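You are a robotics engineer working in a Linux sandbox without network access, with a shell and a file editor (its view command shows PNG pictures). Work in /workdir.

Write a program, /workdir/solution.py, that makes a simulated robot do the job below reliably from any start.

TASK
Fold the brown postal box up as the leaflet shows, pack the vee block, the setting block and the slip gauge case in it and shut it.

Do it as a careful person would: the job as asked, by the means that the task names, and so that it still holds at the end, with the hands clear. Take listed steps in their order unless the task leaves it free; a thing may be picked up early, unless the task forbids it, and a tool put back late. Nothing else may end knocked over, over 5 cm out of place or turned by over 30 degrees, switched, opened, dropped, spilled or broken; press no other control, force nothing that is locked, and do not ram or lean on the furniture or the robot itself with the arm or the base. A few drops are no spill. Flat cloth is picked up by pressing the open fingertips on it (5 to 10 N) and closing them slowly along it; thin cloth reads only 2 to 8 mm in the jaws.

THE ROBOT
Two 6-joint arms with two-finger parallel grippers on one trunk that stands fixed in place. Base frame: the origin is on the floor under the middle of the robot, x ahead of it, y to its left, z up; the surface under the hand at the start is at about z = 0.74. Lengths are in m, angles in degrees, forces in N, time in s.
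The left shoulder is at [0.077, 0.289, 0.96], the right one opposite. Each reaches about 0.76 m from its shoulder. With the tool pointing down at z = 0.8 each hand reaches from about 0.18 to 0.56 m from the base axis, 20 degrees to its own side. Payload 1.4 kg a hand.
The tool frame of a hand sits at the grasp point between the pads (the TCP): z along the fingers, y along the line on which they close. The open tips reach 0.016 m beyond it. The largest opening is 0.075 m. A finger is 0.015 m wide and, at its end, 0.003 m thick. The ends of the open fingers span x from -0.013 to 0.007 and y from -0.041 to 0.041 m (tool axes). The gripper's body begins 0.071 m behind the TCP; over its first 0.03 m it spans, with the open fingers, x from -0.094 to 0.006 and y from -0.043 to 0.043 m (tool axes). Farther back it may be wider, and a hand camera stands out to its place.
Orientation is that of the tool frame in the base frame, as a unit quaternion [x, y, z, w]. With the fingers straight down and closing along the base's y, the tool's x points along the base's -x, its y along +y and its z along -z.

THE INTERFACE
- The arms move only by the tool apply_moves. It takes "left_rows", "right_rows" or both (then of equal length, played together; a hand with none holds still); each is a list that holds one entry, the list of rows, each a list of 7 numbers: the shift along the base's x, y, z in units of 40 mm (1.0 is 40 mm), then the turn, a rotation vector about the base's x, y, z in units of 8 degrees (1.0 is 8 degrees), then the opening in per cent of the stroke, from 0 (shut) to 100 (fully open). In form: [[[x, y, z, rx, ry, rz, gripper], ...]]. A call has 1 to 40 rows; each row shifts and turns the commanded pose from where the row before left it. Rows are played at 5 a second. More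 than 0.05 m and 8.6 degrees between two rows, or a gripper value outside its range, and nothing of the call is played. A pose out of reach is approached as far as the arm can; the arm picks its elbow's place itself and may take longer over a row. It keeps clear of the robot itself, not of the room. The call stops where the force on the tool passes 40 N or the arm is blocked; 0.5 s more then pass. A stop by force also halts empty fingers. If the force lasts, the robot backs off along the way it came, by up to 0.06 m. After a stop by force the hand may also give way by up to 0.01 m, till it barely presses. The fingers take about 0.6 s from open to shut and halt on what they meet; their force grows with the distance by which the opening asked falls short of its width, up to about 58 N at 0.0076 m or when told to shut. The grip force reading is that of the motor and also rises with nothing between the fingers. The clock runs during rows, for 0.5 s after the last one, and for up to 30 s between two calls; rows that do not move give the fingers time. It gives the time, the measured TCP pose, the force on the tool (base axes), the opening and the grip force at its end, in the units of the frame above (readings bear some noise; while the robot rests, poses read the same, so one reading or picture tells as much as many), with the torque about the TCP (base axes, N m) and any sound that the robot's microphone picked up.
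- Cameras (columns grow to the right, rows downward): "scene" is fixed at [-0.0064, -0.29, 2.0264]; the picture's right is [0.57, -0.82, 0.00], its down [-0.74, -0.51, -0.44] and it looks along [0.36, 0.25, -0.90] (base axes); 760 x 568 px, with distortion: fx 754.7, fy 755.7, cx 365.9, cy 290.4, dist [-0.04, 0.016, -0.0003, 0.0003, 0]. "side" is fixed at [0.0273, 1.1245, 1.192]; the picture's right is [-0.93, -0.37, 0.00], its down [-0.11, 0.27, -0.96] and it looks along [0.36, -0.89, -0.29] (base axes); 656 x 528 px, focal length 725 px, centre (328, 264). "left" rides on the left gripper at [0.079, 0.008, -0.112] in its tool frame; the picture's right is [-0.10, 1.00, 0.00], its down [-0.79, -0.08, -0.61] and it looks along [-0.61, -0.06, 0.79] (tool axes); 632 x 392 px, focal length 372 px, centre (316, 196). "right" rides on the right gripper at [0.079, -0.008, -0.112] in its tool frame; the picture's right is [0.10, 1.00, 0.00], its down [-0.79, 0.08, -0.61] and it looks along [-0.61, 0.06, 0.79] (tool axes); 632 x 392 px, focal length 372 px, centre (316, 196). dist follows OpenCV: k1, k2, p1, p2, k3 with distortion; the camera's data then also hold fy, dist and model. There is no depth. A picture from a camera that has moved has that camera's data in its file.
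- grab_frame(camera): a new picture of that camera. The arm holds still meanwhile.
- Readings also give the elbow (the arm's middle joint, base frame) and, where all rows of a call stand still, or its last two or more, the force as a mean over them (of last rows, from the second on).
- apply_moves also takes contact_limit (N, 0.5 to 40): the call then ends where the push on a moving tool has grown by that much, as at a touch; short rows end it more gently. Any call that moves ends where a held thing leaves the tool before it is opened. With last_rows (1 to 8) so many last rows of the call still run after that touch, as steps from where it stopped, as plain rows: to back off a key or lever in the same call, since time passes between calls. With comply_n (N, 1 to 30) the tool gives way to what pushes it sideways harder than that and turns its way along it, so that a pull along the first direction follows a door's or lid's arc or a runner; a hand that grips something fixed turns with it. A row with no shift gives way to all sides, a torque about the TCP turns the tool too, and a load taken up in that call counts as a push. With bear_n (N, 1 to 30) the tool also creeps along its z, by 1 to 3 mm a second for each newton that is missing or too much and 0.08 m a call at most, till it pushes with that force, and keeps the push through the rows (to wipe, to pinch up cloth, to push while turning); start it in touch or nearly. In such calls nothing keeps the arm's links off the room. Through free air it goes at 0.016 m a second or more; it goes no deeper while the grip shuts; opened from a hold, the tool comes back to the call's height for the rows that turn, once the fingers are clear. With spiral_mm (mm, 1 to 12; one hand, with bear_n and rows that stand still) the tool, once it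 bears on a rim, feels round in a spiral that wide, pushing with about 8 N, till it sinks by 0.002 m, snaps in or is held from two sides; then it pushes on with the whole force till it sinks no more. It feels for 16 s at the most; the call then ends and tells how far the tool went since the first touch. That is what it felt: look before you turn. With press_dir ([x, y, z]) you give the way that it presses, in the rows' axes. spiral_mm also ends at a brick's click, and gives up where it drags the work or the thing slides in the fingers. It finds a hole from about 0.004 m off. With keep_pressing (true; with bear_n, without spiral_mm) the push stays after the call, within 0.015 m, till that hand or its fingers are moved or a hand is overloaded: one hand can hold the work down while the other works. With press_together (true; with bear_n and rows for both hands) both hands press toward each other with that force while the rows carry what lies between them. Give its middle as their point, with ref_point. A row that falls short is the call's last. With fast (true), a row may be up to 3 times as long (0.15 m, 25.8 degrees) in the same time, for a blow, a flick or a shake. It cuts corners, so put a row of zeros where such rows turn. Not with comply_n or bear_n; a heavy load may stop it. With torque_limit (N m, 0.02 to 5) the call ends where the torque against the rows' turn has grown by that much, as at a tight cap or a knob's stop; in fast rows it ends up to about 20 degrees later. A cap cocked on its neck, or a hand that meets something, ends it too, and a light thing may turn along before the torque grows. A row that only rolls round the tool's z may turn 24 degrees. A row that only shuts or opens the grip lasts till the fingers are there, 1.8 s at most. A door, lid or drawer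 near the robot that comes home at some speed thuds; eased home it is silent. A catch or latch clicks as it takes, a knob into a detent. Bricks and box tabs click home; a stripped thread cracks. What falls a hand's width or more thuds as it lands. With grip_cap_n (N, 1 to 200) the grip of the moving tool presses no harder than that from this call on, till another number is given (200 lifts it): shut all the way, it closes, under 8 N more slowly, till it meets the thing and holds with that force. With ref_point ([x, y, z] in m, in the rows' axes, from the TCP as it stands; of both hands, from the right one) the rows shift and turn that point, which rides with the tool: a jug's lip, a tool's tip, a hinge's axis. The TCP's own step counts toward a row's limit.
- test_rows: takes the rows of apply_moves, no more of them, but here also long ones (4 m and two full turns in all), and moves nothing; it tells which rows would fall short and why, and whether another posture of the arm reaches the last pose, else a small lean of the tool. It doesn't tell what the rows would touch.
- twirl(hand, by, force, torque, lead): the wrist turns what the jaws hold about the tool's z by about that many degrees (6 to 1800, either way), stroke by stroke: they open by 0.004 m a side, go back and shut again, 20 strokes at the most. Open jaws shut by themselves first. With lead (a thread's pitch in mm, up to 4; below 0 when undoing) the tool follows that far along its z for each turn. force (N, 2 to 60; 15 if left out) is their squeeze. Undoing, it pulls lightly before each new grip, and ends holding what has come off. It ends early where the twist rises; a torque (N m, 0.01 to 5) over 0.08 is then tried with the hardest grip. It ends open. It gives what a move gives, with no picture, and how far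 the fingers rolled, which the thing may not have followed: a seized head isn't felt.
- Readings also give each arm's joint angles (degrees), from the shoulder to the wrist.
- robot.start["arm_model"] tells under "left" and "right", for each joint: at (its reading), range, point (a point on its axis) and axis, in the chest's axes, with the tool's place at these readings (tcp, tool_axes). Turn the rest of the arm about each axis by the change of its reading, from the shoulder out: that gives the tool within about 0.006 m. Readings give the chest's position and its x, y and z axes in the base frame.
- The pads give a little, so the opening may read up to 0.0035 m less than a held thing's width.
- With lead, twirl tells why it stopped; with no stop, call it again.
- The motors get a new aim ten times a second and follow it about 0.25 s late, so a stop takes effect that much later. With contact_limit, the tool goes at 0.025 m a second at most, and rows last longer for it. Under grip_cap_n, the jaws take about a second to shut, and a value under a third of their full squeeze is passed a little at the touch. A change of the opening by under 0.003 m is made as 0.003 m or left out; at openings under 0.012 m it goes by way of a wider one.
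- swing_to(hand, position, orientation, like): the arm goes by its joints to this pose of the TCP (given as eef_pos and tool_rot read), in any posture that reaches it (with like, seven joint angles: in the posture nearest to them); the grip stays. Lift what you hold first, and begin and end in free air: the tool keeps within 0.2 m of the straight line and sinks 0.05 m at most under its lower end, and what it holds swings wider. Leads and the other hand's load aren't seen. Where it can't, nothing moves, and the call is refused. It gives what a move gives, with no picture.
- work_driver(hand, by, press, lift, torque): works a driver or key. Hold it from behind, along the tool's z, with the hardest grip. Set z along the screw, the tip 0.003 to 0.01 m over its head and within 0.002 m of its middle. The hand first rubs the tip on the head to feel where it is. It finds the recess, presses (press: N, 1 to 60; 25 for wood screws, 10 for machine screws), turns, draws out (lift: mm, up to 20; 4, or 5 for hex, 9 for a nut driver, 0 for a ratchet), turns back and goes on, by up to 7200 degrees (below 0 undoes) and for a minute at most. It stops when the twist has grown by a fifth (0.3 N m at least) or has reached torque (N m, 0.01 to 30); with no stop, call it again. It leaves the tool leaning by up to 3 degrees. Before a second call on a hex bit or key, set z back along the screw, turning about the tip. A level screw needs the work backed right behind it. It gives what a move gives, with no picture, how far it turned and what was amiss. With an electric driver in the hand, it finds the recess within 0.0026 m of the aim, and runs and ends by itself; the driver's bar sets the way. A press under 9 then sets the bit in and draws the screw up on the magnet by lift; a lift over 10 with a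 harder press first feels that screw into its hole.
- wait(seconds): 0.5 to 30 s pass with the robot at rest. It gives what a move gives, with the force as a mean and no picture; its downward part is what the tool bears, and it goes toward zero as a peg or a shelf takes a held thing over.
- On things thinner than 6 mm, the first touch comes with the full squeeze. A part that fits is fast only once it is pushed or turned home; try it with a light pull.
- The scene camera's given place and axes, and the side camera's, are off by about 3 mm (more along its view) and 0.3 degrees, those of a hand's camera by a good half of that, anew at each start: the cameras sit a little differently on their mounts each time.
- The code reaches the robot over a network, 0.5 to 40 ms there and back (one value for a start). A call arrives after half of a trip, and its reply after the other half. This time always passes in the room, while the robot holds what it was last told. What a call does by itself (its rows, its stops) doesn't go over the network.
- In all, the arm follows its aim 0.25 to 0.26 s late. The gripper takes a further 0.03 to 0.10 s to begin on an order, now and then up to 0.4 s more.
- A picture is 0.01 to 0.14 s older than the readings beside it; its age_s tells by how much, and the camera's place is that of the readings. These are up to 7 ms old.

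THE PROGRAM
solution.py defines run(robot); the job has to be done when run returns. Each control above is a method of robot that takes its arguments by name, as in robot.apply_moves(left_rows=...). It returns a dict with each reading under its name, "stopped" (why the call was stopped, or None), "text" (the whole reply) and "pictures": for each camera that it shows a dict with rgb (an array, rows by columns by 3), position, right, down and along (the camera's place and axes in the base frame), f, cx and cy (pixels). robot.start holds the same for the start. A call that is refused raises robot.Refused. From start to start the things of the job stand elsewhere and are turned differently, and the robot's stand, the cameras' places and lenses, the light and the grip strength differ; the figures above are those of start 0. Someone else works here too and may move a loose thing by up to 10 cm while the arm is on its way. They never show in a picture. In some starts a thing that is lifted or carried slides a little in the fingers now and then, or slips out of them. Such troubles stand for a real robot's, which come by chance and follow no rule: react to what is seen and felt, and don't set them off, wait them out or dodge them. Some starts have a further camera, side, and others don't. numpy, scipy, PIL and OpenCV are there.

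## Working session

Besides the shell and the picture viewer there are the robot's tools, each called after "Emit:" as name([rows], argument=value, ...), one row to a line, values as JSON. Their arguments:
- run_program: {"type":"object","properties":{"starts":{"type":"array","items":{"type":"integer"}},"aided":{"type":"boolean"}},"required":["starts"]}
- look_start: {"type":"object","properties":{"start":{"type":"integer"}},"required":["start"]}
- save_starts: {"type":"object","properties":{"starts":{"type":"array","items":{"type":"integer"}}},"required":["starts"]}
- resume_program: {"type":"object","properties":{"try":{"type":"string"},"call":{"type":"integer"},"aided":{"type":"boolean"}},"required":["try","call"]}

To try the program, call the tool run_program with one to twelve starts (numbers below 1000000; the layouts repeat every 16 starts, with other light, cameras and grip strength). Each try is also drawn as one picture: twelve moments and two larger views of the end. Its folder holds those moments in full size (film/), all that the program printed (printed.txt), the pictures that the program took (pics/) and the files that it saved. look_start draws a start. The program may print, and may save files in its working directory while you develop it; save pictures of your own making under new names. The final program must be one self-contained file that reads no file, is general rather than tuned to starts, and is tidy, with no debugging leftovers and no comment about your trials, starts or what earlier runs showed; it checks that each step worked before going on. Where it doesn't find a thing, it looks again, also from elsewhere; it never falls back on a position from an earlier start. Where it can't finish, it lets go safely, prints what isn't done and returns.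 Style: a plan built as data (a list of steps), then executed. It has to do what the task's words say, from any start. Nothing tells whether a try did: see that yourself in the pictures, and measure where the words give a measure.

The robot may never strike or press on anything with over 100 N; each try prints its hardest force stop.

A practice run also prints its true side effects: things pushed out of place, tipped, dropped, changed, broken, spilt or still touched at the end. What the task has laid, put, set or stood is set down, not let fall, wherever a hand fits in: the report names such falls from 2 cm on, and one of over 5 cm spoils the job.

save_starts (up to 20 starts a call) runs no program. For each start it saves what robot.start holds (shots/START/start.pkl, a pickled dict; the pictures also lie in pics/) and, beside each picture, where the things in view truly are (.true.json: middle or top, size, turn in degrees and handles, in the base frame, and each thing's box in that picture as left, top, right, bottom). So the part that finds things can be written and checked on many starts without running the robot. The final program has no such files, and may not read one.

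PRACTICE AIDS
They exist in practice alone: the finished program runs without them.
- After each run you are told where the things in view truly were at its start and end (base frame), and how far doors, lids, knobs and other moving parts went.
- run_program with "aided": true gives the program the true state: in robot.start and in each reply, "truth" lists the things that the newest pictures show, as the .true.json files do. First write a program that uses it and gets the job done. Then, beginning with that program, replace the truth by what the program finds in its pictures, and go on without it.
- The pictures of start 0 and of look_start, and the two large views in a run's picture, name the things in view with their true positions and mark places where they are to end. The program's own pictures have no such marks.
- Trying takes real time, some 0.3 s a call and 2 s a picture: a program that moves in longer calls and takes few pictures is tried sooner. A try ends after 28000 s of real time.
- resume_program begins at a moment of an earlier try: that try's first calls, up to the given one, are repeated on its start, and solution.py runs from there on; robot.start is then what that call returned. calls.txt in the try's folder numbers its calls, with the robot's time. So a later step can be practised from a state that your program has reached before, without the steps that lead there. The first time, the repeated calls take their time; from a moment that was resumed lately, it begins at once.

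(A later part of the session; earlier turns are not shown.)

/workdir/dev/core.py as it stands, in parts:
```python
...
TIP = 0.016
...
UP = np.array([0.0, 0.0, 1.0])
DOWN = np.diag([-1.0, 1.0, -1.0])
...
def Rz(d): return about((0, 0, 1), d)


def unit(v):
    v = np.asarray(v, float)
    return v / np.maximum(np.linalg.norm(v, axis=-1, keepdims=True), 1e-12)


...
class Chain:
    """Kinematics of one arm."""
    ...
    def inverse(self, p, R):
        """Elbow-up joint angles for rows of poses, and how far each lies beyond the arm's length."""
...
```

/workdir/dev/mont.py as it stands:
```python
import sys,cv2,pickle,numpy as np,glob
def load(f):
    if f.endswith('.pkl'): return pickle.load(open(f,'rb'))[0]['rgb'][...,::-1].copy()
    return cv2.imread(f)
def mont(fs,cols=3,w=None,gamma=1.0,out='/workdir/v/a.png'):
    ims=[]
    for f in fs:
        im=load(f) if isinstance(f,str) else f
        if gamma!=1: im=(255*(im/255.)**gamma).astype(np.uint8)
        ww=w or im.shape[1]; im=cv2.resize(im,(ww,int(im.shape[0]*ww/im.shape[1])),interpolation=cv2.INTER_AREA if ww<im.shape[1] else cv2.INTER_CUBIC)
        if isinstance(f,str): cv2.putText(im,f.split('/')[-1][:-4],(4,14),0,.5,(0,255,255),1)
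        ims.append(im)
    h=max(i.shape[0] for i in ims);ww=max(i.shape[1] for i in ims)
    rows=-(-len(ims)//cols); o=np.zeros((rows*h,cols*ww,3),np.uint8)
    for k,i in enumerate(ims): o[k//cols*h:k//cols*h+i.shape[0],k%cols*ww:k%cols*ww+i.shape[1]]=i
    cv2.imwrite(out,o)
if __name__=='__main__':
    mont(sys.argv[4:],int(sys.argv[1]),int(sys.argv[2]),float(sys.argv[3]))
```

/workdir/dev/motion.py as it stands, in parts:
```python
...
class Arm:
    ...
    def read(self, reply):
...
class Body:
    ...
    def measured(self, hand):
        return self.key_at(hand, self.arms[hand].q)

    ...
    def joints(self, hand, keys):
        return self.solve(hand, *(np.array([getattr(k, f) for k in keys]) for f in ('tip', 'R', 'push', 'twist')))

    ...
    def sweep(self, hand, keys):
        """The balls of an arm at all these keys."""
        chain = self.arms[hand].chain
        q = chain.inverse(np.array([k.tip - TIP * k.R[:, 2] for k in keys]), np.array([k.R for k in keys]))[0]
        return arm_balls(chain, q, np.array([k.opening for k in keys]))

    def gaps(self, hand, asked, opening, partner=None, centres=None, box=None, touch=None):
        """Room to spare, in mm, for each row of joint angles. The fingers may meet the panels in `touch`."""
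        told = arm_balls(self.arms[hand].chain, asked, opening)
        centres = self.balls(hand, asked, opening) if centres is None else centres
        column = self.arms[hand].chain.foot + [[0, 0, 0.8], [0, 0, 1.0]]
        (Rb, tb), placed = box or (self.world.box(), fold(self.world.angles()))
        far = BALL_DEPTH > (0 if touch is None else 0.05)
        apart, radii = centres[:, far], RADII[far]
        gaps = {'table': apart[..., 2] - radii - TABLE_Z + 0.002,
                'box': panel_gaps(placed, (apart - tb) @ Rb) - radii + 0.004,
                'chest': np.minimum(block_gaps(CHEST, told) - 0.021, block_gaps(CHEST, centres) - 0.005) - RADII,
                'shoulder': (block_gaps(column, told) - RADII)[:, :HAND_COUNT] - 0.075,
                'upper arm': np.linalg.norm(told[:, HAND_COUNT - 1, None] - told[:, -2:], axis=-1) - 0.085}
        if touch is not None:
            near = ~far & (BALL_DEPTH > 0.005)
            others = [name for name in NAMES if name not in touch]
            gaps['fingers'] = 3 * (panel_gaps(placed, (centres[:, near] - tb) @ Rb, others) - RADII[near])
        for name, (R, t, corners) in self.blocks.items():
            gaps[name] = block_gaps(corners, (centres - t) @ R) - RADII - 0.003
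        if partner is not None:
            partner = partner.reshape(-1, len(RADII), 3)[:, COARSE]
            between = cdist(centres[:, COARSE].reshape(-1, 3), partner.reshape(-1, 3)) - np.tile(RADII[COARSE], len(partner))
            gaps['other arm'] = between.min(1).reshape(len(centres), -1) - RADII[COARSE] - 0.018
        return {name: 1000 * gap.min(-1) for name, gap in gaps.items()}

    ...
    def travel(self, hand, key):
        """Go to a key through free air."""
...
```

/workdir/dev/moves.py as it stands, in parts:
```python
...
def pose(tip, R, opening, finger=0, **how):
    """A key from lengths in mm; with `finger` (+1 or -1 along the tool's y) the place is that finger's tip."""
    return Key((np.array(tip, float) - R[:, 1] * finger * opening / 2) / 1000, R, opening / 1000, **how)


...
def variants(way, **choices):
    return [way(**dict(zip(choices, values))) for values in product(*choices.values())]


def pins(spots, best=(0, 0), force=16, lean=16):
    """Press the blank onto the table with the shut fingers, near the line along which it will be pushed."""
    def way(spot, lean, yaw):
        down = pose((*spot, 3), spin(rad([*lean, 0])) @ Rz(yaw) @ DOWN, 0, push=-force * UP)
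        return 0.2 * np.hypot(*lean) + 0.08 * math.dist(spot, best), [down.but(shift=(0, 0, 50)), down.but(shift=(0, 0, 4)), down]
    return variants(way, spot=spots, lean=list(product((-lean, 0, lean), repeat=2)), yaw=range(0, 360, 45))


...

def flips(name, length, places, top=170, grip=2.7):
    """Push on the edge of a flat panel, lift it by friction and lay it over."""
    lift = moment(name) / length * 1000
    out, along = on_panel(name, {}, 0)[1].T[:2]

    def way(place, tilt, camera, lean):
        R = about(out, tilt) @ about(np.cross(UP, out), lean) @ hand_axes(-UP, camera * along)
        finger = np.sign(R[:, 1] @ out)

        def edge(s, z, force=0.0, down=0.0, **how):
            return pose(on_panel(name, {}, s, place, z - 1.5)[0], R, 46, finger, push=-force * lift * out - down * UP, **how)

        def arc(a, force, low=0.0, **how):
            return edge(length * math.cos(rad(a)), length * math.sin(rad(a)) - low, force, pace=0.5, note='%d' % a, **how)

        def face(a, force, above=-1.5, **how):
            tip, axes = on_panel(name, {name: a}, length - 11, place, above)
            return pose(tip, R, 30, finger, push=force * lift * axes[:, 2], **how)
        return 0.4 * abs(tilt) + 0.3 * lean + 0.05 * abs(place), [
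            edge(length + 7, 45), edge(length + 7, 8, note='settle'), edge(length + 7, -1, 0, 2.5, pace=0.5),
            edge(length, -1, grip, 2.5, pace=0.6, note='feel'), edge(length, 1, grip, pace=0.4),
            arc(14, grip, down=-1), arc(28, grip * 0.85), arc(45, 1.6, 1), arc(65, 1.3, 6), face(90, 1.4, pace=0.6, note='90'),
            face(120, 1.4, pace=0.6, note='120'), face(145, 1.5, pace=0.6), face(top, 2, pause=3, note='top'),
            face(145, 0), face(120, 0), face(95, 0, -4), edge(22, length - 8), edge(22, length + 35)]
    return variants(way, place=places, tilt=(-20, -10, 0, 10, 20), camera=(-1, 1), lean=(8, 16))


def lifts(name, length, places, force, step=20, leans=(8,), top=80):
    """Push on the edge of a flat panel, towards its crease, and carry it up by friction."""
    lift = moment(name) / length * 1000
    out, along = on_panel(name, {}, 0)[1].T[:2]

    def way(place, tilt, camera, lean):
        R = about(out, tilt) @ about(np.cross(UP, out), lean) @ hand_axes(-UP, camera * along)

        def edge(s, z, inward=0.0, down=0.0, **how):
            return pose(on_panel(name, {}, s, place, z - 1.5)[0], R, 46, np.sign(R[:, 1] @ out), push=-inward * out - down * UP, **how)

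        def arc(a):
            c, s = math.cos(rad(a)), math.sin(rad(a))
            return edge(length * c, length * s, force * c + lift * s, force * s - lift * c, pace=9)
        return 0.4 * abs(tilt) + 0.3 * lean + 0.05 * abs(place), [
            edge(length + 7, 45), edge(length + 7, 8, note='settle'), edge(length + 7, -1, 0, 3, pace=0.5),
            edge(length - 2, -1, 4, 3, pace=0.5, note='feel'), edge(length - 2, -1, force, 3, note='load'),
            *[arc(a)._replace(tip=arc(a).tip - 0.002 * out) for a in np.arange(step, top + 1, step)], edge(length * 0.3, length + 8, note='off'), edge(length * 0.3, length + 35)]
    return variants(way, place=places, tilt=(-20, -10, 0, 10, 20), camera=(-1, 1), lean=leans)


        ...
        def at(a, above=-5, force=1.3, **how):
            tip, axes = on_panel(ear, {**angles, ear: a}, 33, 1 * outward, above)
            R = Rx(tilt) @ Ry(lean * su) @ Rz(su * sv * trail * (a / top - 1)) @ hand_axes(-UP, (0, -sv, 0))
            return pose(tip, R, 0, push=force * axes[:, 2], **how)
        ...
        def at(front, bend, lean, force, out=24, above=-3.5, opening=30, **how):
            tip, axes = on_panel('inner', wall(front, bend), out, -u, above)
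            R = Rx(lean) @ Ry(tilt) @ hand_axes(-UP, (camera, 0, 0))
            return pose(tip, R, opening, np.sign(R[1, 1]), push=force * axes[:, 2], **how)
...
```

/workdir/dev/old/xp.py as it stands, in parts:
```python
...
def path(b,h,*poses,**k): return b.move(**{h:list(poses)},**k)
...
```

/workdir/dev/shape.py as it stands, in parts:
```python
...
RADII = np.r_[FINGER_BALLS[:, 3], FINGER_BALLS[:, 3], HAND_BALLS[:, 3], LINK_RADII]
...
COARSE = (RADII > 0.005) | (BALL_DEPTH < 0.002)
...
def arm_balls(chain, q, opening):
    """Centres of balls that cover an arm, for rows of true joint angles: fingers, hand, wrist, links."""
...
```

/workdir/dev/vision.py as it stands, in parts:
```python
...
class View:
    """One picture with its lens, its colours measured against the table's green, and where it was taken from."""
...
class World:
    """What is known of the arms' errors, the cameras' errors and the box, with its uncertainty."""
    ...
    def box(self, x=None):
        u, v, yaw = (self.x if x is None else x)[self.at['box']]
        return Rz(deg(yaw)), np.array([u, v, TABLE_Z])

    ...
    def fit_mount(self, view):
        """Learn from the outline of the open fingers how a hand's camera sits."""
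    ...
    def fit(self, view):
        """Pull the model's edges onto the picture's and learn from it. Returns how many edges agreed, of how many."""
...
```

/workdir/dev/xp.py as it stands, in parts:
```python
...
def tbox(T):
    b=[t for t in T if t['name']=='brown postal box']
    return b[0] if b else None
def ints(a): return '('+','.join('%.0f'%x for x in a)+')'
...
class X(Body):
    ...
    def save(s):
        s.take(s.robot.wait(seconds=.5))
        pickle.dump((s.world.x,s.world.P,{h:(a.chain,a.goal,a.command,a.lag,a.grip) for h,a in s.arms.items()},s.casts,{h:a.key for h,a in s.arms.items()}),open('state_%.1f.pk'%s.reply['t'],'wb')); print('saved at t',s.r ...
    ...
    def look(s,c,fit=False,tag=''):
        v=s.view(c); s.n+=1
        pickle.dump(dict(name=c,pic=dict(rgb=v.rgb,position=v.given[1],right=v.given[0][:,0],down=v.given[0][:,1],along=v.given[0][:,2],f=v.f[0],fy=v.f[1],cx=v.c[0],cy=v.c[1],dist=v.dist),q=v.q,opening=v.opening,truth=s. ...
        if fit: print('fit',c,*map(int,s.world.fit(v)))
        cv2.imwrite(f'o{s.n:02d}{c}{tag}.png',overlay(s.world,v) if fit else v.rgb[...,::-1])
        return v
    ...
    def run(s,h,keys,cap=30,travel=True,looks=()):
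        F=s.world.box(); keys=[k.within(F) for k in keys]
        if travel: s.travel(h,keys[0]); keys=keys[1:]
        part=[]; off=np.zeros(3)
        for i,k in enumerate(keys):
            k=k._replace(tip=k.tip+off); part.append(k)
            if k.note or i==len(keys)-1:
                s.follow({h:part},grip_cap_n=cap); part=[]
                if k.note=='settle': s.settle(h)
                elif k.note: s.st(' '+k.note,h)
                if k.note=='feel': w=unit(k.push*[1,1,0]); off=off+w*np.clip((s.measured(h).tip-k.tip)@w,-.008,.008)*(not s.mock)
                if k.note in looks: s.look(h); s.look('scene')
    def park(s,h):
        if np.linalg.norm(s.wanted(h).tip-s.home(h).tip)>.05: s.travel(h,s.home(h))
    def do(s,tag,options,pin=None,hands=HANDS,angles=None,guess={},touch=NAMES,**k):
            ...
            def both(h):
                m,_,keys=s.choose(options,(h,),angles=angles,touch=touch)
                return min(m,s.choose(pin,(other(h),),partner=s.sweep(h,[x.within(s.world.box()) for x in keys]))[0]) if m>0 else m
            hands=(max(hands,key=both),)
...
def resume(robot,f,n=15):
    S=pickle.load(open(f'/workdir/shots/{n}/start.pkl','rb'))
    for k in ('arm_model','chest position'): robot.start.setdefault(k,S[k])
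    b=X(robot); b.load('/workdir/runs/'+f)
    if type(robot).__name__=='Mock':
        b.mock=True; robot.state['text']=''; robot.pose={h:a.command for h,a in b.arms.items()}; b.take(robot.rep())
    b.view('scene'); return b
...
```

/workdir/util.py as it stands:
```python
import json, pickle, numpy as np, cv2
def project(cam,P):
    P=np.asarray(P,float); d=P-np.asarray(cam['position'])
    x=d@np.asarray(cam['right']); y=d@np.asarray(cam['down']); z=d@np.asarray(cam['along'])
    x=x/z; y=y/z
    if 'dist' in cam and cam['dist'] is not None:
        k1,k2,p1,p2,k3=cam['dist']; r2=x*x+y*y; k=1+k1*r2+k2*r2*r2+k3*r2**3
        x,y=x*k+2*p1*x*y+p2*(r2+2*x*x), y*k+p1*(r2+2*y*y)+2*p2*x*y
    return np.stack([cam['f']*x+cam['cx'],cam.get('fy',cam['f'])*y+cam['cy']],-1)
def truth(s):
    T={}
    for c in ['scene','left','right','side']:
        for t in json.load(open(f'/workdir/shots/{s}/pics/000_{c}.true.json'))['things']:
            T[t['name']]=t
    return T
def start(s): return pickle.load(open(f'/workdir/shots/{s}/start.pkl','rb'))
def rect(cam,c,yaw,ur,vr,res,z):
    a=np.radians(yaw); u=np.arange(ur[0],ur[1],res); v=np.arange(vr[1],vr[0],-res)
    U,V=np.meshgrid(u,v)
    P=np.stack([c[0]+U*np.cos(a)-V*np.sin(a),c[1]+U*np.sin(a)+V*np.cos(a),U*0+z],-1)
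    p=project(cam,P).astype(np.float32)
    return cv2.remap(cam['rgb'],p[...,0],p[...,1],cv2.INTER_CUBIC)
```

Emit:
resume_program(try="014_start15", call=17, aided=true)

```text
start 15: the program crashed; ended at 88 s after 34 calls; force stops 0; side effects: post box is still touched; picture: runs/036_start15/film.png
truly, at the start (base frame, m): brown postal box middle [0.428, 0.008, 0.741], turned -45.0 degrees; vee block middle [0.608, -0.138, 0.752], turned -61.0 degrees; brown postal box inside top [0.429, 0.009, 0.743], turned -45.0 degrees; setting block middle [0.703, -0.279, 0.75], turned 60.0 degrees; slip gauge case middle [0.664, -0.053, 0.751], turned 60.0 degrees; brown postal box left side middle [0.357, 0.08, 0.741], turned to 0.0 degrees (shut 90.0, open 0.0); brown postal box left front ear middle [0.292, 0.015, 0.741], turned to 0.0 degrees (shut 90.0, open 0.0); brown postal box inner wall middle [0.332, -0.087, 0.741], turned to -0.0 degrees (shut 90.0, open 0.0); brown postal box right front ear middle [0.434, -0.128, 0.741], turned to 0.0 degrees (shut 90.0, open 0.0); brown postal box left back ear middle [0.422, 0.143, 0.741], turned to 0.0 degrees (shut 90.0, open 0.0); brown postal box wall top middle [0.348, -0.071, 0.741], turned to -0.0 degrees (shut 90.0, open 0.0); brown postal box front wall middle [0.364, -0.056, 0.741], turned to -0.0 degrees (shut 90.0, open 0.0); brown postal box back wall middle [0.493, 0.072, 0.741], turned to -0.0 degrees (shut 90.0, open 0.0); brown postal box right side middle [0.499, -0.063, 0.741], turned to 0.0 degrees (shut 90.0, open 0.0); brown postal box left lid wing middle [0.491, 0.199, 0.741], turned to 0.0 degrees (shut 90.0, open 0.0); brown postal box lid middle [0.554, 0.132,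 0.741], turned to -0.0 degrees (shut 90.0, open 0.0)
truly, at the end (base frame, m): brown postal box middle [0.446, -0.01, 0.741], turned -48.0 degrees; vee block middle [0.608, -0.138, 0.752], turned -61.0 degrees; brown postal box inside top [0.447, -0.009, 0.743], turned -48.0 degrees; setting block middle [0.703, -0.279, 0.75], turned 60.0 degrees; slip gauge case middle [0.664, -0.053, 0.751], turned 60.0 degrees; brown postal box left side middle [0.378, 0.064, 0.741], turned to -0.0 degrees (shut 90.0, open 0.0); brown postal box right side middle [0.514, -0.085, 0.742], turned to 0.0 degrees (shut 90.0, open 0.0); brown postal box front wall middle [0.379, -0.072, 0.742], turned to 0.2 degrees (shut 90.0, open 0.0); brown postal box wall top middle [0.362, -0.087, 0.742], turned to -0.0 degrees (shut 90.0, open 0.0); brown postal box left back ear middle [0.445, 0.124, 0.742], turned to 1.4 degrees (shut 90.0, open 0.0); brown postal box back wall middle [0.513, 0.051, 0.742], turned to 0.0 degrees (shut 90.0, open 0.0); brown postal box right front ear middle [0.446, -0.146, 0.742], turned to 0.1 degrees (shut 90.0, open 0.0); brown postal box inner wall middle [0.346, -0.102, 0.742], turned to -0.0 degrees (shut 90.0, open 0.0); brown postal box left front ear middle [0.311, 0.002, 0.742], turned to 1.3 degrees (shut 90.0, open 0.0); brown postal box right back ear middle [0.58, -0.024, 0.742], turned to 0.1 degrees (shut 90.0, open 0.0); brown postal box lid middle [0.576, 0.109, 0.742], turned to -0.0 degrees (shut 90.0, open 0.0)
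truly, parts that move: brown postal box left side turns from 90 (shut) to 0 (open) degrees: 0 at the start, 0 to 0.6 on the way, -0 at the end; brown postal box left front ear turns from 90 (shut) to 0 (open) degrees: 0 at the start, 0 to 1.3 on the way, 1.3 at the end; brown postal box inner wall turns from 90 (shut) to 0 (open) degrees: -0 at the start, -0 to -0 on the way, -0 at the end; brown postal box right front ear turns from 90 (shut) to 0 (open) degrees: 0 at the start, 0 to 0.1 on the way, 0.1 at the end; brown postal box left back ear turns from 90 (shut) to 0 (open) degrees: 0 at the start, 0 to 1.4 on the way, 1.4 at the end; brown postal box wall top turns from 90 (shut) to 0 (open) degrees: -0 at the start, -0 to -0 on the way, -0 at the end; brown postal box front wall turns from 90 (shut) to 0 (open) degrees: -0 at the start, -0 to 0.2 on the way, 0.2 at the end; brown postal box back wall turns from 90 (shut) to 0 (open) degrees: -0 at the start, -0 to -0 on the way, 0 at the end
best lift 9 left merit 114 joints 41
best  pin right merit 109 fingers 22
 pinned r d(-4,-10,-9) F(-0,-1,-22) g0 box(-1,-1,0)+0 t0 
 feel l d(-9,-3,3) F(6,-0,-7) g46 box(0,0,0)+0 t0 
 load l d(14,0,5) F(8,0,-3) g46 box(1,1,0)+0 t0 
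 off l d(0,0,-0) F(-0,0,0) g46 box(1,-0,0)+0 t0 
 done box(1,1,1)+0 t0 
best lift 13 left merit 114 joints 41
best  pin right merit 109 fingers 22
 pinned r d(-3,-10,-8) F(-0,-1,-23) g0 box(0,0,0)+0 t0 
 feel l d(-12,-4,3) F(6,-0,-7) g46 box(0,0,0)+0 t0 
 load l d(18,1,6) F(12,0,-4) g47 box(3,-0,0)-1 t0 
 off l d(-2,-1,-2) F(-0,0,1) g46 box(5,-1,0)-1 t0 
 done box(5,-1,1)-1 t0 
best lift 17 left merit 114 joints 41
best  pin right merit 109 fingers 22
 pinned r d(-1,-12,-9) F(-1,-0,-23) g0 box(0,0,0)+0 t0 
 feel l d(-11,-2,3) F(6,-0,-7) g46 box(0,0,0)+0 t0 
TEXT stopped in row 5 (left hand): the arm was blocked; the commanded pose is now the measured one
Traceback (most recent call last):
  File "solution.py", line 7, in run
    b.do('lift %d'%f,lifts(n,38.2,(-20,0,20),f,st),pins(list(product(-su*np.array((0,20,40)),(-45,-20,0,20,45))),force=25,lean=20))
    ~~~~^^^^^^^^^^^^^^^^^^^^^^^^^^^^^^^^^^^^^^^^^^^^^^^^^^^^^^^^^^^^^^^^^^^^^^^^^^^^^^^^^^^^^^^^^^^^^^^^^^^^^^^^^^^^^^^^^^^^^^^^^^^
  File "/workdir/dev/xp.py", line 82, in do
    s.run(h,keys,**k)
    ~~~~~^^^^^^^^^^^^
  File "/workdir/dev/xp.py", line 65, in run
    s.follow({h:part},grip_cap_n=cap); part=[]
    ~~~~~~~~^^^^^^^^^^^^^^^^^^^^^^^^^
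  File "/workdir/dev/motion.py", line 186, in follow
    self.play(ways, **options)
    ~~~~~~~~~^^^^^^^^^^^^^^^^^
  File "/workdir/dev/motion.py", line 166, in play
    raise Trouble(self.reply['stopped'] or 'a hand fell short')
core.Trouble: stopped in row 5 (left hand): the arm was blocked; the commanded pose is now the measured one
```

```bash
cd /workdir && python3 - <<'E'
s=open('dev/moves.py').read()
a=s.index("def flips("); b=s.index("def lifts(")
open('dev/old/flips.py','w').write(s[a:b]); s=s[:a]+s[b:]
a=s.index("            edge(length + 7, 45), edge(length + 7, 8, note='settle'), edge(length + 7, -1, 0, 3"); b=s.index("    return variants(way, place=places, tilt=(-20, -10, 0, 10, 20), camera=(-1, 1), lean=leans)")
s=s[:a]+'''            edge(length + 8, 45), edge(length + 8, 8, note='settle'), edge(length + 8, 0, 0, 2, pace=0.5, note='down'),
            edge(length, 0, force, 3, pace=0.6, note='in'), edge(length, 0, 3, 9, note='seat'), edge(length, 0, force, 3, note='feel'), edge(length, 0, force, 0),
            *[arc(a) for a in np.arange(step, top + 1, step)], arc(top)._replace(note='top'), edge(length + 12, length + 8, note='off'), edge(length + 12, length + 35)]
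'''+s[b:]
open('dev/moves.py','w').write(s)
E
cat >> dev/xp.py <<'E'
def drag(b,h,du,dv,f=5):
    def way(yaw):
        k=lambda u,v,z,p=(0,0,0),**kw: pose((u,v,z),Rz(yaw)@DOWN,50,push=np.array(p,float),**kw); w=unit([du,dv,0])*f*.5-f*UP
        return 0,[k(0,0,50),k(0,0,7),k(0,0,3,-f*UP),k(0,0,3,w),k(du,dv,3,w,pause=2,note='dragged'),k(du,dv,3,-f*UP),k(du,dv,50)]
    b.do('drag',variants(way,yaw=range(0,360,45)),hands=(h,))
    if b.mock: b.world.x[:2]+=(b.world.box()[0]@[du,dv,0])[:2]/1000
E
cat > solution.py <<'E'
import sys; sys.path.insert(0,'/workdir/dev')
from xp import *
def run(robot):
    b=resume(robot,'014_start15/state_22.2.pk'); A=b.world.angles
    drag(b,'left',-30,35); b.save()
    for n,h,top in (('front ear-','left',14),('front ear-','right',14),('front ear+','left',14),('front ear+','right',14),('back ear-','left',14),('front ear+','right',70),('back ear-','left',70),('front ear-','left',70)):
        su,sv=np.sign(HINGES[n][0][:2])
        try: b.do(n,lifts(n,49 if sv<0 else 47.2,(4*su*np.sign(HINGES[n][1][0])*-1,),7,14,(8,16),top),pins(list(product(su*np.array((-50,0,50,100)),-sv*np.array((-20,20,55,95)))),(su*97,0),force=20,lean=20),hands=(h,))
        except AssertionError: pass
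E
python3 dev/mock.py 15
```

```text
best drag left merit 116 joints 22
best front ear- left merit 113 chest 30
best  pin right merit 93 fingers 11
best front ear- right merit 112 joints 15
best  pin left merit 112 other arm 22
best front ear+ left merit 105 joints 29
best  pin right merit -22 other arm -22
best front ear+ right merit 113 joints 18
best  pin left merit 108 joints 19
best back ear- left merit 113 joints 19
best  pin right merit 112 joints 23
best front ear+ right merit 113 joints 18
best  pin left merit 107 joints 16
best back ear- left merit 113 joints 19
best  pin right merit 108 joints 17
best front ear- left merit 113 chest 30
best  pin right merit 87 other arm 5
mock ok 183.89999999999992 102
```

Emit:
resume_program(try="014_start15", call=17, aided=true)

```text
start 15: the program crashed; ended at 55 s after 19 calls; force stops 0; side effects: post box is still touched; picture: runs/037_start15/film.png
truly, at the start (base frame, m): brown postal box middle [0.428, 0.008, 0.741], turned -45.0 degrees; vee block middle [0.608, -0.138, 0.752], turned -61.0 degrees; brown postal box inside top [0.429, 0.009, 0.743], turned -45.0 degrees; setting block middle [0.703, -0.279, 0.75], turned 60.0 degrees; slip gauge case middle [0.664, -0.053, 0.751], turned 60.0 degrees; brown postal box left side middle [0.357, 0.08, 0.741], turned to 0.0 degrees (shut 90.0, open 0.0); brown postal box left front ear middle [0.292, 0.015, 0.741], turned to 0.0 degrees (shut 90.0, open 0.0); brown postal box inner wall middle [0.332, -0.087, 0.741], turned to -0.0 degrees (shut 90.0, open 0.0); brown postal box right front ear middle [0.434, -0.128, 0.741], turned to 0.0 degrees (shut 90.0, open 0.0); brown postal box left back ear middle [0.422, 0.143,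 0.741], turned to 0.0 degrees (shut 90.0, open 0.0); brown postal box wall top middle [0.348, -0.071, 0.741], turned to -0.0 degrees (shut 90.0, open 0.0); brown postal box front wall middle [0.364, -0.056, 0.741], turned to -0.0 degrees (shut 90.0, open 0.0); brown postal box back wall middle [0.493, 0.072, 0.741], turned to -0.0 degrees (shut 90.0, open 0.0); brown postal box right side middle [0.499, -0.063, 0.741], turned to 0.0 degrees (shut 90.0, open 0.0); brown postal box left lid wing middle [0.491, 0.199, 0.741], turned to 0.0 degrees (shut 90.0, open 0.0); brown postal box lid middle [0.554, 0.132, 0.741], turned to -0.0 degrees (shut 90.0, open 0.0)
truly, at the end (base frame, m): brown postal box middle [0.443, 0.049, 0.741], turned -54.0 degrees; vee block middle [0.608, -0.138, 0.752], turned -61.0 degrees; brown postal box inside top [0.444, 0.05, 0.743], turned -54.0 degrees; setting block middle [0.703, -0.279, 0.75], turned 60.0 degrees; slip gauge case middle [0.664, -0.053, 0.751], turned 60.0 degrees; brown postal box right side middle [0.502, -0.033, 0.742], turned to 0.0 degrees (shut 90.0, open 0.0); brown postal box left front ear middle [0.31, 0.076, 0.742], turned to 0.0 degrees (shut 90.0, open 0.0); brown postal box right front ear middle [0.428, -0.087, 0.742], turned to 0.0 degrees (shut 90.0, open 0.0); brown postal box front wall middle [0.37, -0.005, 0.742], turned to 0.1 degrees (shut 90.0, open 0.0); brown postal box wall top middle [0.352, -0.018, 0.742], turned to -0.0 degrees (shut 90.0, open 0.0); brown postal box inner wall middle [0.334, -0.031, 0.742], turned to -0.0 degrees (shut 90.0, open 0.0); brown postal box right back ear middle [0.575, 0.02, 0.742], turned to 0.1 degrees (shut 90.0, open 0.0); brown postal box back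 wall middle [0.517, 0.102, 0.742], turned to 0.0 degrees (shut 90.0, open 0.0); brown postal box left side middle [0.384, 0.13, 0.742], turned to 0.1 degrees (shut 90.0, open 0.0); brown postal box left back ear middle [0.457, 0.183, 0.742], turned to 0.0 degrees (shut 90.0, open 0.0); brown postal box right lid wing middle [0.641, 0.08, 0.742], turned to 0.0 degrees (shut 90.0, open 0.0)
truly, parts that move: brown postal box left side turns from 90 (shut) to 0 (open) degrees: 0 at the start, 0 to 0.1 on the way, 0.1 at the end; brown postal box left front ear turns from 90 (shut) to 0 (open) degrees: 0 at the start, 0 to 8.5 on the way, 0 at the end; brown postal box inner wall turns from 90 (shut) to 0 (open) degrees: -0 at the start, -0 to -0 on the way, -0 at the end; brown postal box right front ear turns from 90 (shut) to 0 (open) degrees: 0 at the start, 0 to 0 on the way, 0 at the end; brown postal box left back ear turns from 90 (shut) to 0 (open) degrees: 0 at the start, 0 to 0 on the way, 0 at the end; brown postal box wall top turns from 90 (shut) to 0 (open) degrees: -0 at the start, -0 to -0 on the way, -0 at the end; brown postal box front wall turns from 90 (shut) to 0 (open) degrees: -0 at the start, -0 to 0.1 on the way, 0.1 at the end; brown postal box back wall turns from 90 (shut) to 0 (open) degrees: -0 at the start, -0 to -0 on the way, 0 at the end
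best drag left merit 116 joints 22
 dragged l d(-3,0,5) F(-1,1,-7) g50 box(-27,30,0)-3 t0 
 done box(-27,30,1)-3 t0 
saved at t 32.5
best front ear- left merit 113 chest 31
best  pin right merit 93 joints 9
 pinned r d(-4,-3,-4) F(0,-0,-18) g0 box(0,0,0)+0 t0 
 down l d(-2,-1,6) F(0,1,-5) g46 box(0,0,0)+0 t0 
 in l d(-2,-3,6) F(0,8,-6) g46 box(0,0,0)+0 t0 
 seat l d(-2,-5,5) F(-0,5,-12) g46 box(0,0,0)+0 t0 
 feel l d(-3,12,7) F(0,6,-6) g46 box(3,4,0)-2 t0 
 top l d(-5,14,3) F(0,5,-2) g46 box(7,9,0)-6 t0 fe-=8
TEXT left hand out of reach, approached as far as the arm can: row 4 (row 4: the arm would meet the other arm; short by 0.006 m and 1.0 degrees)
Traceback (most recent call last):
  File "solution.py", line 8, in run
    try: b.do(n,lifts(n,49 if sv<0 else 47.2,(4*su*np.sign(HINGES[n][1][0])*-1,),7,14,(8,16),top),pins(list(product(su*np.array((-50,0,50,100)),-sv*np.array((-20,20,55,95)))),(su*97,0),force=20,lean=20),hands=(h,))
         ~~~~^^^^^^^^^^^^^^^^^^^^^^^^^^^^^^^^^^^^^^^^^^^^^^^^^^^^^^^^^^^^^^^^^^^^^^^^^^^^^^^^^^^^^^^^^^^^^^^^^^^^^^^^^^^^^^^^^^^^^^^^^^^^^^^^^^^^^^^^^^^^^^^^^^^^^^^^^^^^^^^^^^^^^^^^^^^^^^^^^^^^^^^^^^^^^^^^^^^^^^^^^
  File "/workdir/dev/xp.py", line 82, in do
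    s.run(h,keys,**k)
    ~~~~~^^^^^^^^^^^^
  File "/workdir/dev/xp.py", line 65, in run
    s.follow({h:part},grip_cap_n=cap); part=[]
    ~~~~~~~~^^^^^^^^^^^^^^^^^^^^^^^^^
  File "/workdir/dev/motion.py", line 186, in follow
    self.play(ways, **options)
    ~~~~~~~~~^^^^^^^^^^^^^^^^^
  File "/workdir/dev/motion.py", line 166, in play
    raise Trouble(self.reply['stopped'] or 'a hand fell short')
core.Trouble: a hand fell short
```

```bash
cd /workdir && grep -n wait runs/037_start15/calls.txt | tail -1; python3 - <<'E'
s=open('dev/xp.py').read()
s=s.replace("""        if travel: s.travel(h,keys[0]); keys=keys[1:]
""","""        if travel:
            s.travel(h,keys[0]); keys=keys[1:]
            if not s.mock: s.peek(h)
""")
s=s.replace("""    def park(s,h):""","""    def peek(s,h):
        a=s.measured(h).tip; s.look(h,True); print('   corr',ints(s.world.box()[0].T@(s.measured(h).tip-a)*1000))
    def park(s,h):""")
s=s.replace("print('fit',c,*map(int,s.world.fit(v)))","print('  fit',c,*map(int,s.world.fit(v)),end='')")
open('dev/xp.py','w').write(s)
s=open('dev/motion.py').read()
s=s.replace("""            between = cdist(centres[:, COARSE].reshape(-1, 3), partner.reshape(-1, 3)) - np.tile(RADII[COARSE], len(partner))
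            gaps['other arm'] = between.min(1).reshape(len(centres), -1) - RADII[COARSE] - 0.018""","""            between = cdist(np.stack([centres, told])[:, :, COARSE].reshape(-1, 3), partner.reshape(-1, 3))
            between = (between - np.tile(RADII[COARSE], len(partner))).min(1).reshape(2, len(centres), -1)
            gaps['other arm'] = between.min(0) - RADII[COARSE] - 0.018""")
s=s.replace("""        q = chain.inverse(np.array([k.tip - TIP * k.R[:, 2] for k in keys]), np.array([k.R for k in keys]))[0]
        return arm_balls(chain, q, np.array([k.opening for k in keys]))
""","""        q = chain.inverse(np.array([k.tip - TIP * k.R[:, 2] for k in keys]), np.array([k.R for k in keys]))[0]
        return arm_balls(chain, q, np.array([k.opening for k in keys]))

    def claim(self, hand, keys):
        \"\"\"The room that an arm takes at these keys, as it stands and as it is told to stand.\"\"\"
        told = arm_balls(self.arms[hand].chain, self.joints(hand, keys)[0], np.array([k.opening for k in keys]))
        return np.concatenate([self.sweep(hand, keys), told])
""")
open('dev/motion.py','w').write(s)
s=open('dev/xp.py').read()
s=s.replace("s.sweep(h,","s.claim(h,")
open('dev/xp.py','w').write(s)
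E
cat > solution.py <<'E'
import sys; sys.path.insert(0,'/workdir/dev')
from xp import *
def run(robot):
    b=resume(robot,'037_start15/state_32.5.pk'); A=b.world.angles
    for n,h,top in (('front ear-','right',14),('front ear+','right',14),('back ear-','left',14),('front ear+','right',70),('back ear-','left',70),('front ear-','right',70)):
        su,sv=np.sign(HINGES[n][0][:2])
        try: b.do(n,lifts(n,49 if sv<0 else 47.2,(4*su*np.sign(HINGES[n][1][0])*-1,),5.5,14,(8,16),top),pins(list(product(su*np.array((30,60,100)),-sv*np.array((20,55,95)))),(su*97,-sv*50),force=20,lean=20),hands=(h,))
        except AssertionError: pass
E
python3 dev/mock.py 15
```

```text
23:23 32.5 s wait
best front ear- right merit 110 joints 12
best  pin left merit 112 fingers 30
best front ear+ right merit 113 joints 22
best  pin left merit 109 other arm 16
best back ear- left merit 113 joints 17
best  pin right merit 111 other arm 16
best front ear+ right merit 113 joints 22
best  pin left merit 107 joints 18
best back ear- left merit 113 joints 17
best  pin right merit 111 other arm 16
best front ear- right merit 110 joints 12
best  pin left merit 112 other arm 25
mock ok 149.39999999999998 83
```

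Emit:
resume_program(try="037_start15", call=23, aided=true)

```text
start 15: the program ran to its end; ended at 199 s after 105 calls; force stops 0; side effects: none; picture: runs/038_start15/film.png
truly, at the start (base frame, m): brown postal box middle [0.428, 0.008, 0.741], turned -45.0 degrees; vee block middle [0.608, -0.138, 0.752], turned -61.0 degrees; brown postal box inside top [0.429, 0.009, 0.743], turned -45.0 degrees; setting block middle [0.703, -0.279, 0.75], turned 60.0 degrees; slip gauge case middle [0.664, -0.053, 0.751], turned 60.0 degrees; brown postal box left side middle [0.357, 0.08, 0.741], turned to 0.0 degrees (shut 90.0, open 0.0); brown postal box left front ear middle [0.292, 0.015, 0.741], turned to 0.0 degrees (shut 90.0, open 0.0); brown postal box inner wall middle [0.332, -0.087, 0.741], turned to -0.0 degrees (shut 90.0, open 0.0); brown postal box right front ear middle [0.434, -0.128, 0.741], turned to 0.0 degrees (shut 90.0, open 0.0); brown postal box left back ear middle [0.422, 0.143, 0.741], turned to 0.0 degrees (shut 90.0, open 0.0); brown postal box wall top middle [0.348, -0.071, 0.741], turned to -0.0 degrees (shut 90.0, open 0.0); brown postal box front wall middle [0.364, -0.056, 0.741], turned to -0.0 degrees (shut 90.0, open 0.0); brown postal box back wall middle [0.493, 0.072, 0.741], turned to -0.0 degrees (shut 90.0, open 0.0); brown postal box right side middle [0.499, -0.063, 0.741], turned to 0.0 degrees (shut 90.0, open 0.0); brown postal box left lid wing middle [0.491, 0.199, 0.741], turned to 0.0 degrees (shut 90.0, open 0.0); brown postal box lid middle [0.554, 0.132, 0.741], turned to -0.0 degrees (shut 90.0, open 0.0)
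truly, at the end (base frame, m): brown postal box middle [0.434, 0.049, 0.742], turned -48.0 degrees; vee block middle [0.608, -0.138, 0.752], turned -61.0 degrees; brown postal box inside top [0.435, 0.05, 0.743], turned -48.0 degrees; setting block middle [0.703, -0.279, 0.75], turned 60.0 degrees; slip gauge case middle [0.664, -0.053, 0.751], turned 60.0 degrees; brown postal box left back ear middle [0.428, 0.18, 0.756], turned to 41.9 degrees (shut 90.0, open 0.0); brown postal box left side middle [0.366, 0.123, 0.742], turned to -0.0 degrees (shut 90.0, open 0.0); brown postal box back wall middle [0.501, 0.11, 0.742], turned to -0.0 degrees (shut 90.0, open 0.0); brown postal box left lid wing middle [0.504, 0.237, 0.742], turned to -0.0 degrees (shut 90.0, open 0.0); brown postal box left front ear middle [0.299, 0.062, 0.749], turned to 19.6 degrees (shut 90.0, open 0.0); brown postal box lid middle [0.564, 0.168, 0.742], turned to 0.1 degrees (shut 90.0, open 0.0); brown postal box front wall middle [0.367, -0.013, 0.742], turned to 0.2 degrees (shut 90.0, open 0.0); brown postal box wall top middle [0.35, -0.028, 0.742], turned to 0.5 degrees (shut 90.0, open 0.0); brown postal box right back ear middle [0.568, 0.035, 0.742], turned to 0.1 degrees (shut 90.0, open 0.0); brown postal box right side middle [0.502, -0.026, 0.742], turned to 0.0 degrees (shut 90.0, open 0.0); brown postal box inner wall middle [0.334, -0.043, 0.742], turned to 0.0 degrees (shut 90.0, open 0.0)
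truly, parts that move: brown postal box left side turns from 90 (shut) to 0 (open) degrees: 0 at the start, -0.1 to 0.2 on the way, -0 at the end; brown postal box left front ear turns from 90 (shut) to 0 (open) degrees: 0 at the start, -0.1 to 46.7 on the way, 19.6 at the end; brown postal box inner wall turns from 90 (shut) to 0 (open) degrees: -0 at the start, -0 to -0 on the way, 0 at the end; brown postal box right front ear turns from 90 (shut) to 0 (open) degrees: 0 at the start, 0 to 75.3 on the way, 39.4 at the end; brown postal box left back ear turns from 90 (shut) to 0 (open) degrees: 0 at the start, -0.1 to 86.8 on the way, 41.9 at the end; brown postal box wall top turns from 90 (shut) to 0 (open) degrees: -0 at the start, -0 to 0.5 on the way, 0.5 at the end; brown postal box front wall turns from 90 (shut) to 0 (open) degrees: -0 at the start, -0.1 to 0.2 on the way, 0.2 at the end; brown postal box back wall turns from 90 (shut) to 0 (open) degrees: -0 at the start, -0.3 to -0 on the way, -0 at the end
0)+0 t0 
 in r d(-3,5,0) F(1,5,-2) g46 box(2,-2,0)+0 t0 
 seat r d(-2,3,-1) F(0,2,-8) g46 box(2,-2,0)+0 t0 
 feel r d(-2,5,1) F(0,5,-3) g46 box(3,-1,0)+0 t0 
 top r d(-1,-0,-3) F(0,5,1) g46 box(3,-1,0)+0 t0 fe+=9
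 off r d(3,1,-1) F(-0,-0,1) g46 box(3,-1,0)+0 t0 fe+=7
 done box(3,-1,1)+0 t0 
best back ear- left merit 113 joints 16
best  pin right merit 111 joints 19
  fit right 62 179   corr (-0,-0,-0)
 pinned r d(-1,-7,-2) F(-1,-0,-19) g0 box(-0,-0,1)-0 t0 
  fit left 97 276   corr (-1,0,-0)
 down l d(-0,1,5) F(0,-0,-4) g46 box(-2,1,1)+1 t0 
 in l d(-2,-8,4) F(-0,-5,-5) g46 box(-2,1,1)+1 t0 
 seat l d(-1,-5,3) F(-0,-3,-10) g46 box(-2,1,1)+1 t0 
 feel l d(-1,-7,4) F(-0,-5,-5) g46 box(-2,1,1)+1 t0 
 top l d(-1,0,1) F(0,-5,-1) g46 box(-2,1,1)+1 t0 be-=10
 off l d(-0,1,-0) F(0,-0,-0) g46 box(-2,1,1)+1 t0 be-=2
 done box(-2,1,1)+1 t0 
best front ear+ right merit 113 joints 21
best  pin left merit 107 fingers 25
  fit left 95 121   corr (-1,-0,-1)
 pinned l d(-8,-10,-1) F(-0,0,-21) g0 box(-1,-1,0)+0 t0 
  fit right 81 197   corr (1,-0,0)
 down r d(-2,-5,-1) F(0,0,-2) g46 box(2,-1,0)+0 t0 
 in r d(-5,6,-0) F(1,4,-2) g46 box(2,-1,0)+0 t0 
 seat r d(-4,3,-1) F(0,2,-8) g46 box(2,-1,0)+0 t0 
 feel r d(-4,6,1) F(0,4,-3) g46 box(2,-1,0)+0 t0 
 top r d(-5,2,-13) F(-0,0,1) g46 box(2,-1,1)+1 t0 fe+=75
 off r d(0,-2,-2) F(-0,-0,1) g46 box(2,-1,0)+1 t0 fe+=39
 done box(2,-1,1)+1 t0 
best back ear- left merit 113 joints 16
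best  pin right merit 112 joints 15
  fit right 102 226   corr (-0,-0,-0)
 pinned r d(-1,-9,-2) F(-0,-0,-19) g0 box(-0,-0,1)+0 t0 fe-=-0
  fit left 103 296   corr (-1,-0,-0)
 down l d(-1,-3,2) F(-0,0,-3) g46 box(-2,0,1)+1 t0 
 in l d(-2,0,3) F(0,-5,-4) g46 box(-2,0,1)+1 t0 
 seat l d(-1,2,2) F(-0,-3,-10) g46 box(-2,0,1)+1 t0 
 feel l d(0,-5,3) F(-0,-5,-5) g46 box(-2,0,1)+1 t0 
 top l d(-2,-9,-13) F(0,-2,1) g46 box(-2,0,1)+1 t0 be-=87
 off l d(-1,2,-1) F(0,-0,0) g46 box(-2,0,1)+1 t0 be-=42
 done box(-2,2,1)+0 t0 fe-=4
best front ear- right merit 110 joints 13
best  pin left merit 112 joints 16
  fit left 78 266   corr (-0,0,-0)
 pinned l d(-2,-3,2) F(-1,-0,-20) g0 box(-1,1,1)+0 t0 
  fit right 90 235   corr (-0,-0,-0)
 down r d(1,-2,1) F(-0,0,-3) g46 box(-1,-0,1)-0 t0 
 in r d(2,2,2) F(-1,6,-4) g46 box(-1,-0,1)-0 t0 
 seat r d(2,0,1) F(-1,3,-9) g46 box(-1,-0,1)-0 t0 
 feel r d(2,3,3) F(-0,6,-4) g46 box(-1,-0,1)-0 t0 
 top r d(2,-20,-14) F(0,3,-1) g46 box(-1,-0,1)-0 t0 fe-=47
 off r d(-1,-0,-1) F(0,-0,0) g46 box(-1,-0,1)-0 t0 fe-=20
 done box(-1,-0,1)-0 t0
```

```bash
cd /workdir && ls runs/038_start15/*.png | tr '\n' ' '; python3 dev/mont.py 2 632 0.8 runs/038_start15/o06left.png runs/038_start15/o08right.png runs/038_start15/o11left.png runs/038_start15/o05right.png
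```

```text
runs/038_start15/film.png runs/038_start15/o01left.png runs/038_start15/o02right.png runs/038_start15/o03left.png runs/038_start15/o04right.png runs/038_start15/o05right.png runs/038_start15/o06left.png runs/038_start15/o07left.png runs/038_start15/o08right.png runs/038_start15/o09right.png runs/038_start15/o10left.png runs/038_start15/o11left.png runs/038_start15/o12right.png 
```

View /workdir/v/a.png

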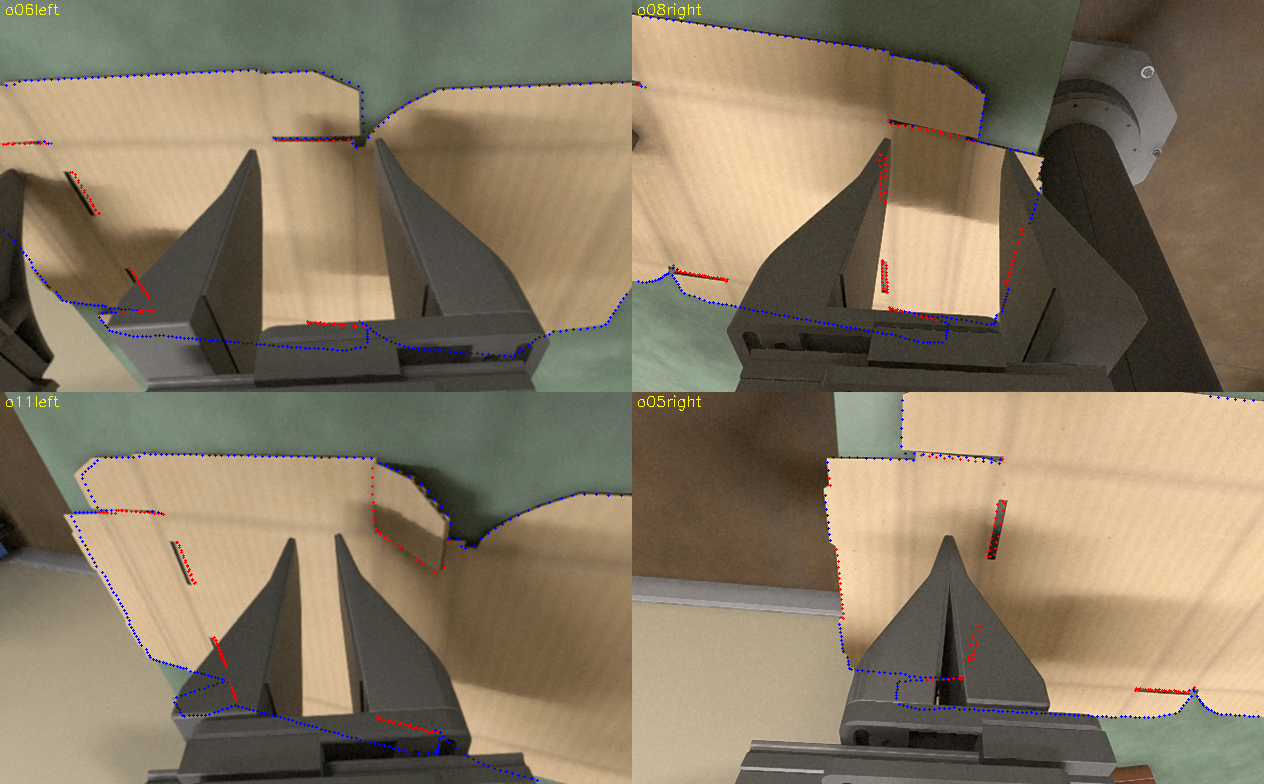

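```bash
cd /workdir && for d in runs/*; do n=$(ls $d/v*.pk 2>/dev/null | wc -l); [ $n -gt 0 ] && echo -n "$d:$n "; done; echo; cat > dev/replay.py <<'E'
import sys; sys.path[:0]=['/workdir','/workdir/dev']
from xp import *
from util import start
import glob
def load(f):
    d=pickle.load(open(f,'rb')); d['f']=f; d['view']=View(d['name'],d['pic'],d['q'],d['opening']); return d
def world(n):
    S=start(n); W=World({h:Chain(S['arm_model'][h],np.array(S['chest position'])) for h in HANDS})
    for h in HANDS: W.fit_mount(View(h,S['pictures'][h],Arm(h,S).q,STROKE))
    return W
E
cat > /tmp/a.py <<'E'
from replay import *
D=[load(f) for f in sorted(glob.glob('runs/014_start15/v*.pk'))+sorted(glob.glob('runs/038_start15/v*.pk'))]
W=world(15)
for h in HANDS: print(h,W.x[W.at[h]]*1000, np.sqrt(np.diag(W.P)[W.at[h]])*1000)
for d in D:
    v=d['view']; b=tbox(d['truth'] or [])
    print(d['f'][5:8],d['f'][-6:-3],d['name'],v.f,v.c,v.dist[:2], b and b['centre'],b and b['yaw'], None if d['q'] is None else deg(d['q']))
d=D[-1]
for h in HANDS: i=W.at[h+' joints']; print(h,np.round(deg(d['x'][i]),2).tolist(),np.round(deg(np.sqrt(np.diag(d['P'])[i])),2).tolist())
E
PYTHONPATH=dev python3 /tmp/a.py
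```

```text
runs/006_start7:7 runs/007_start12:13 runs/008_start12:9 runs/009_start12:6 runs/010_start12:9 runs/011_start12:7 runs/012_start12:7 runs/014_start15:14 runs/015_start15:2 runs/016_start15:8 runs/017_start15:2 runs/018_start15:4 runs/033_start15:1 runs/034_start15:5 runs/038_start15:12 Traceback (most recent call last):
  File "/tmp/a.py", line 1, in <module>
    from replay import *
  File "/workdir/dev/replay.py", line 2, in <module>
    from xp import *
  File "/workdir/dev/xp.py", line 2, in <module>
    from moves import *
  File "/workdir/dev/moves.py", line 1, in <module>
    from motion import *
  File "/workdir/dev/motion.py", line 1, in <module>
    from shape import *
  File "/workdir/dev/shape.py", line 1, in <module>
    from vision import *
  File "/workdir/dev/vision.py", line 1, in <module>
    from model import *
  File "/workdir/dev/model.py", line 1, in <module>
    from core import *
  File "/workdir/dev/core.py", line 5, in <module>
    import cv2
ModuleNotFoundError: No module named 'cv2'
```

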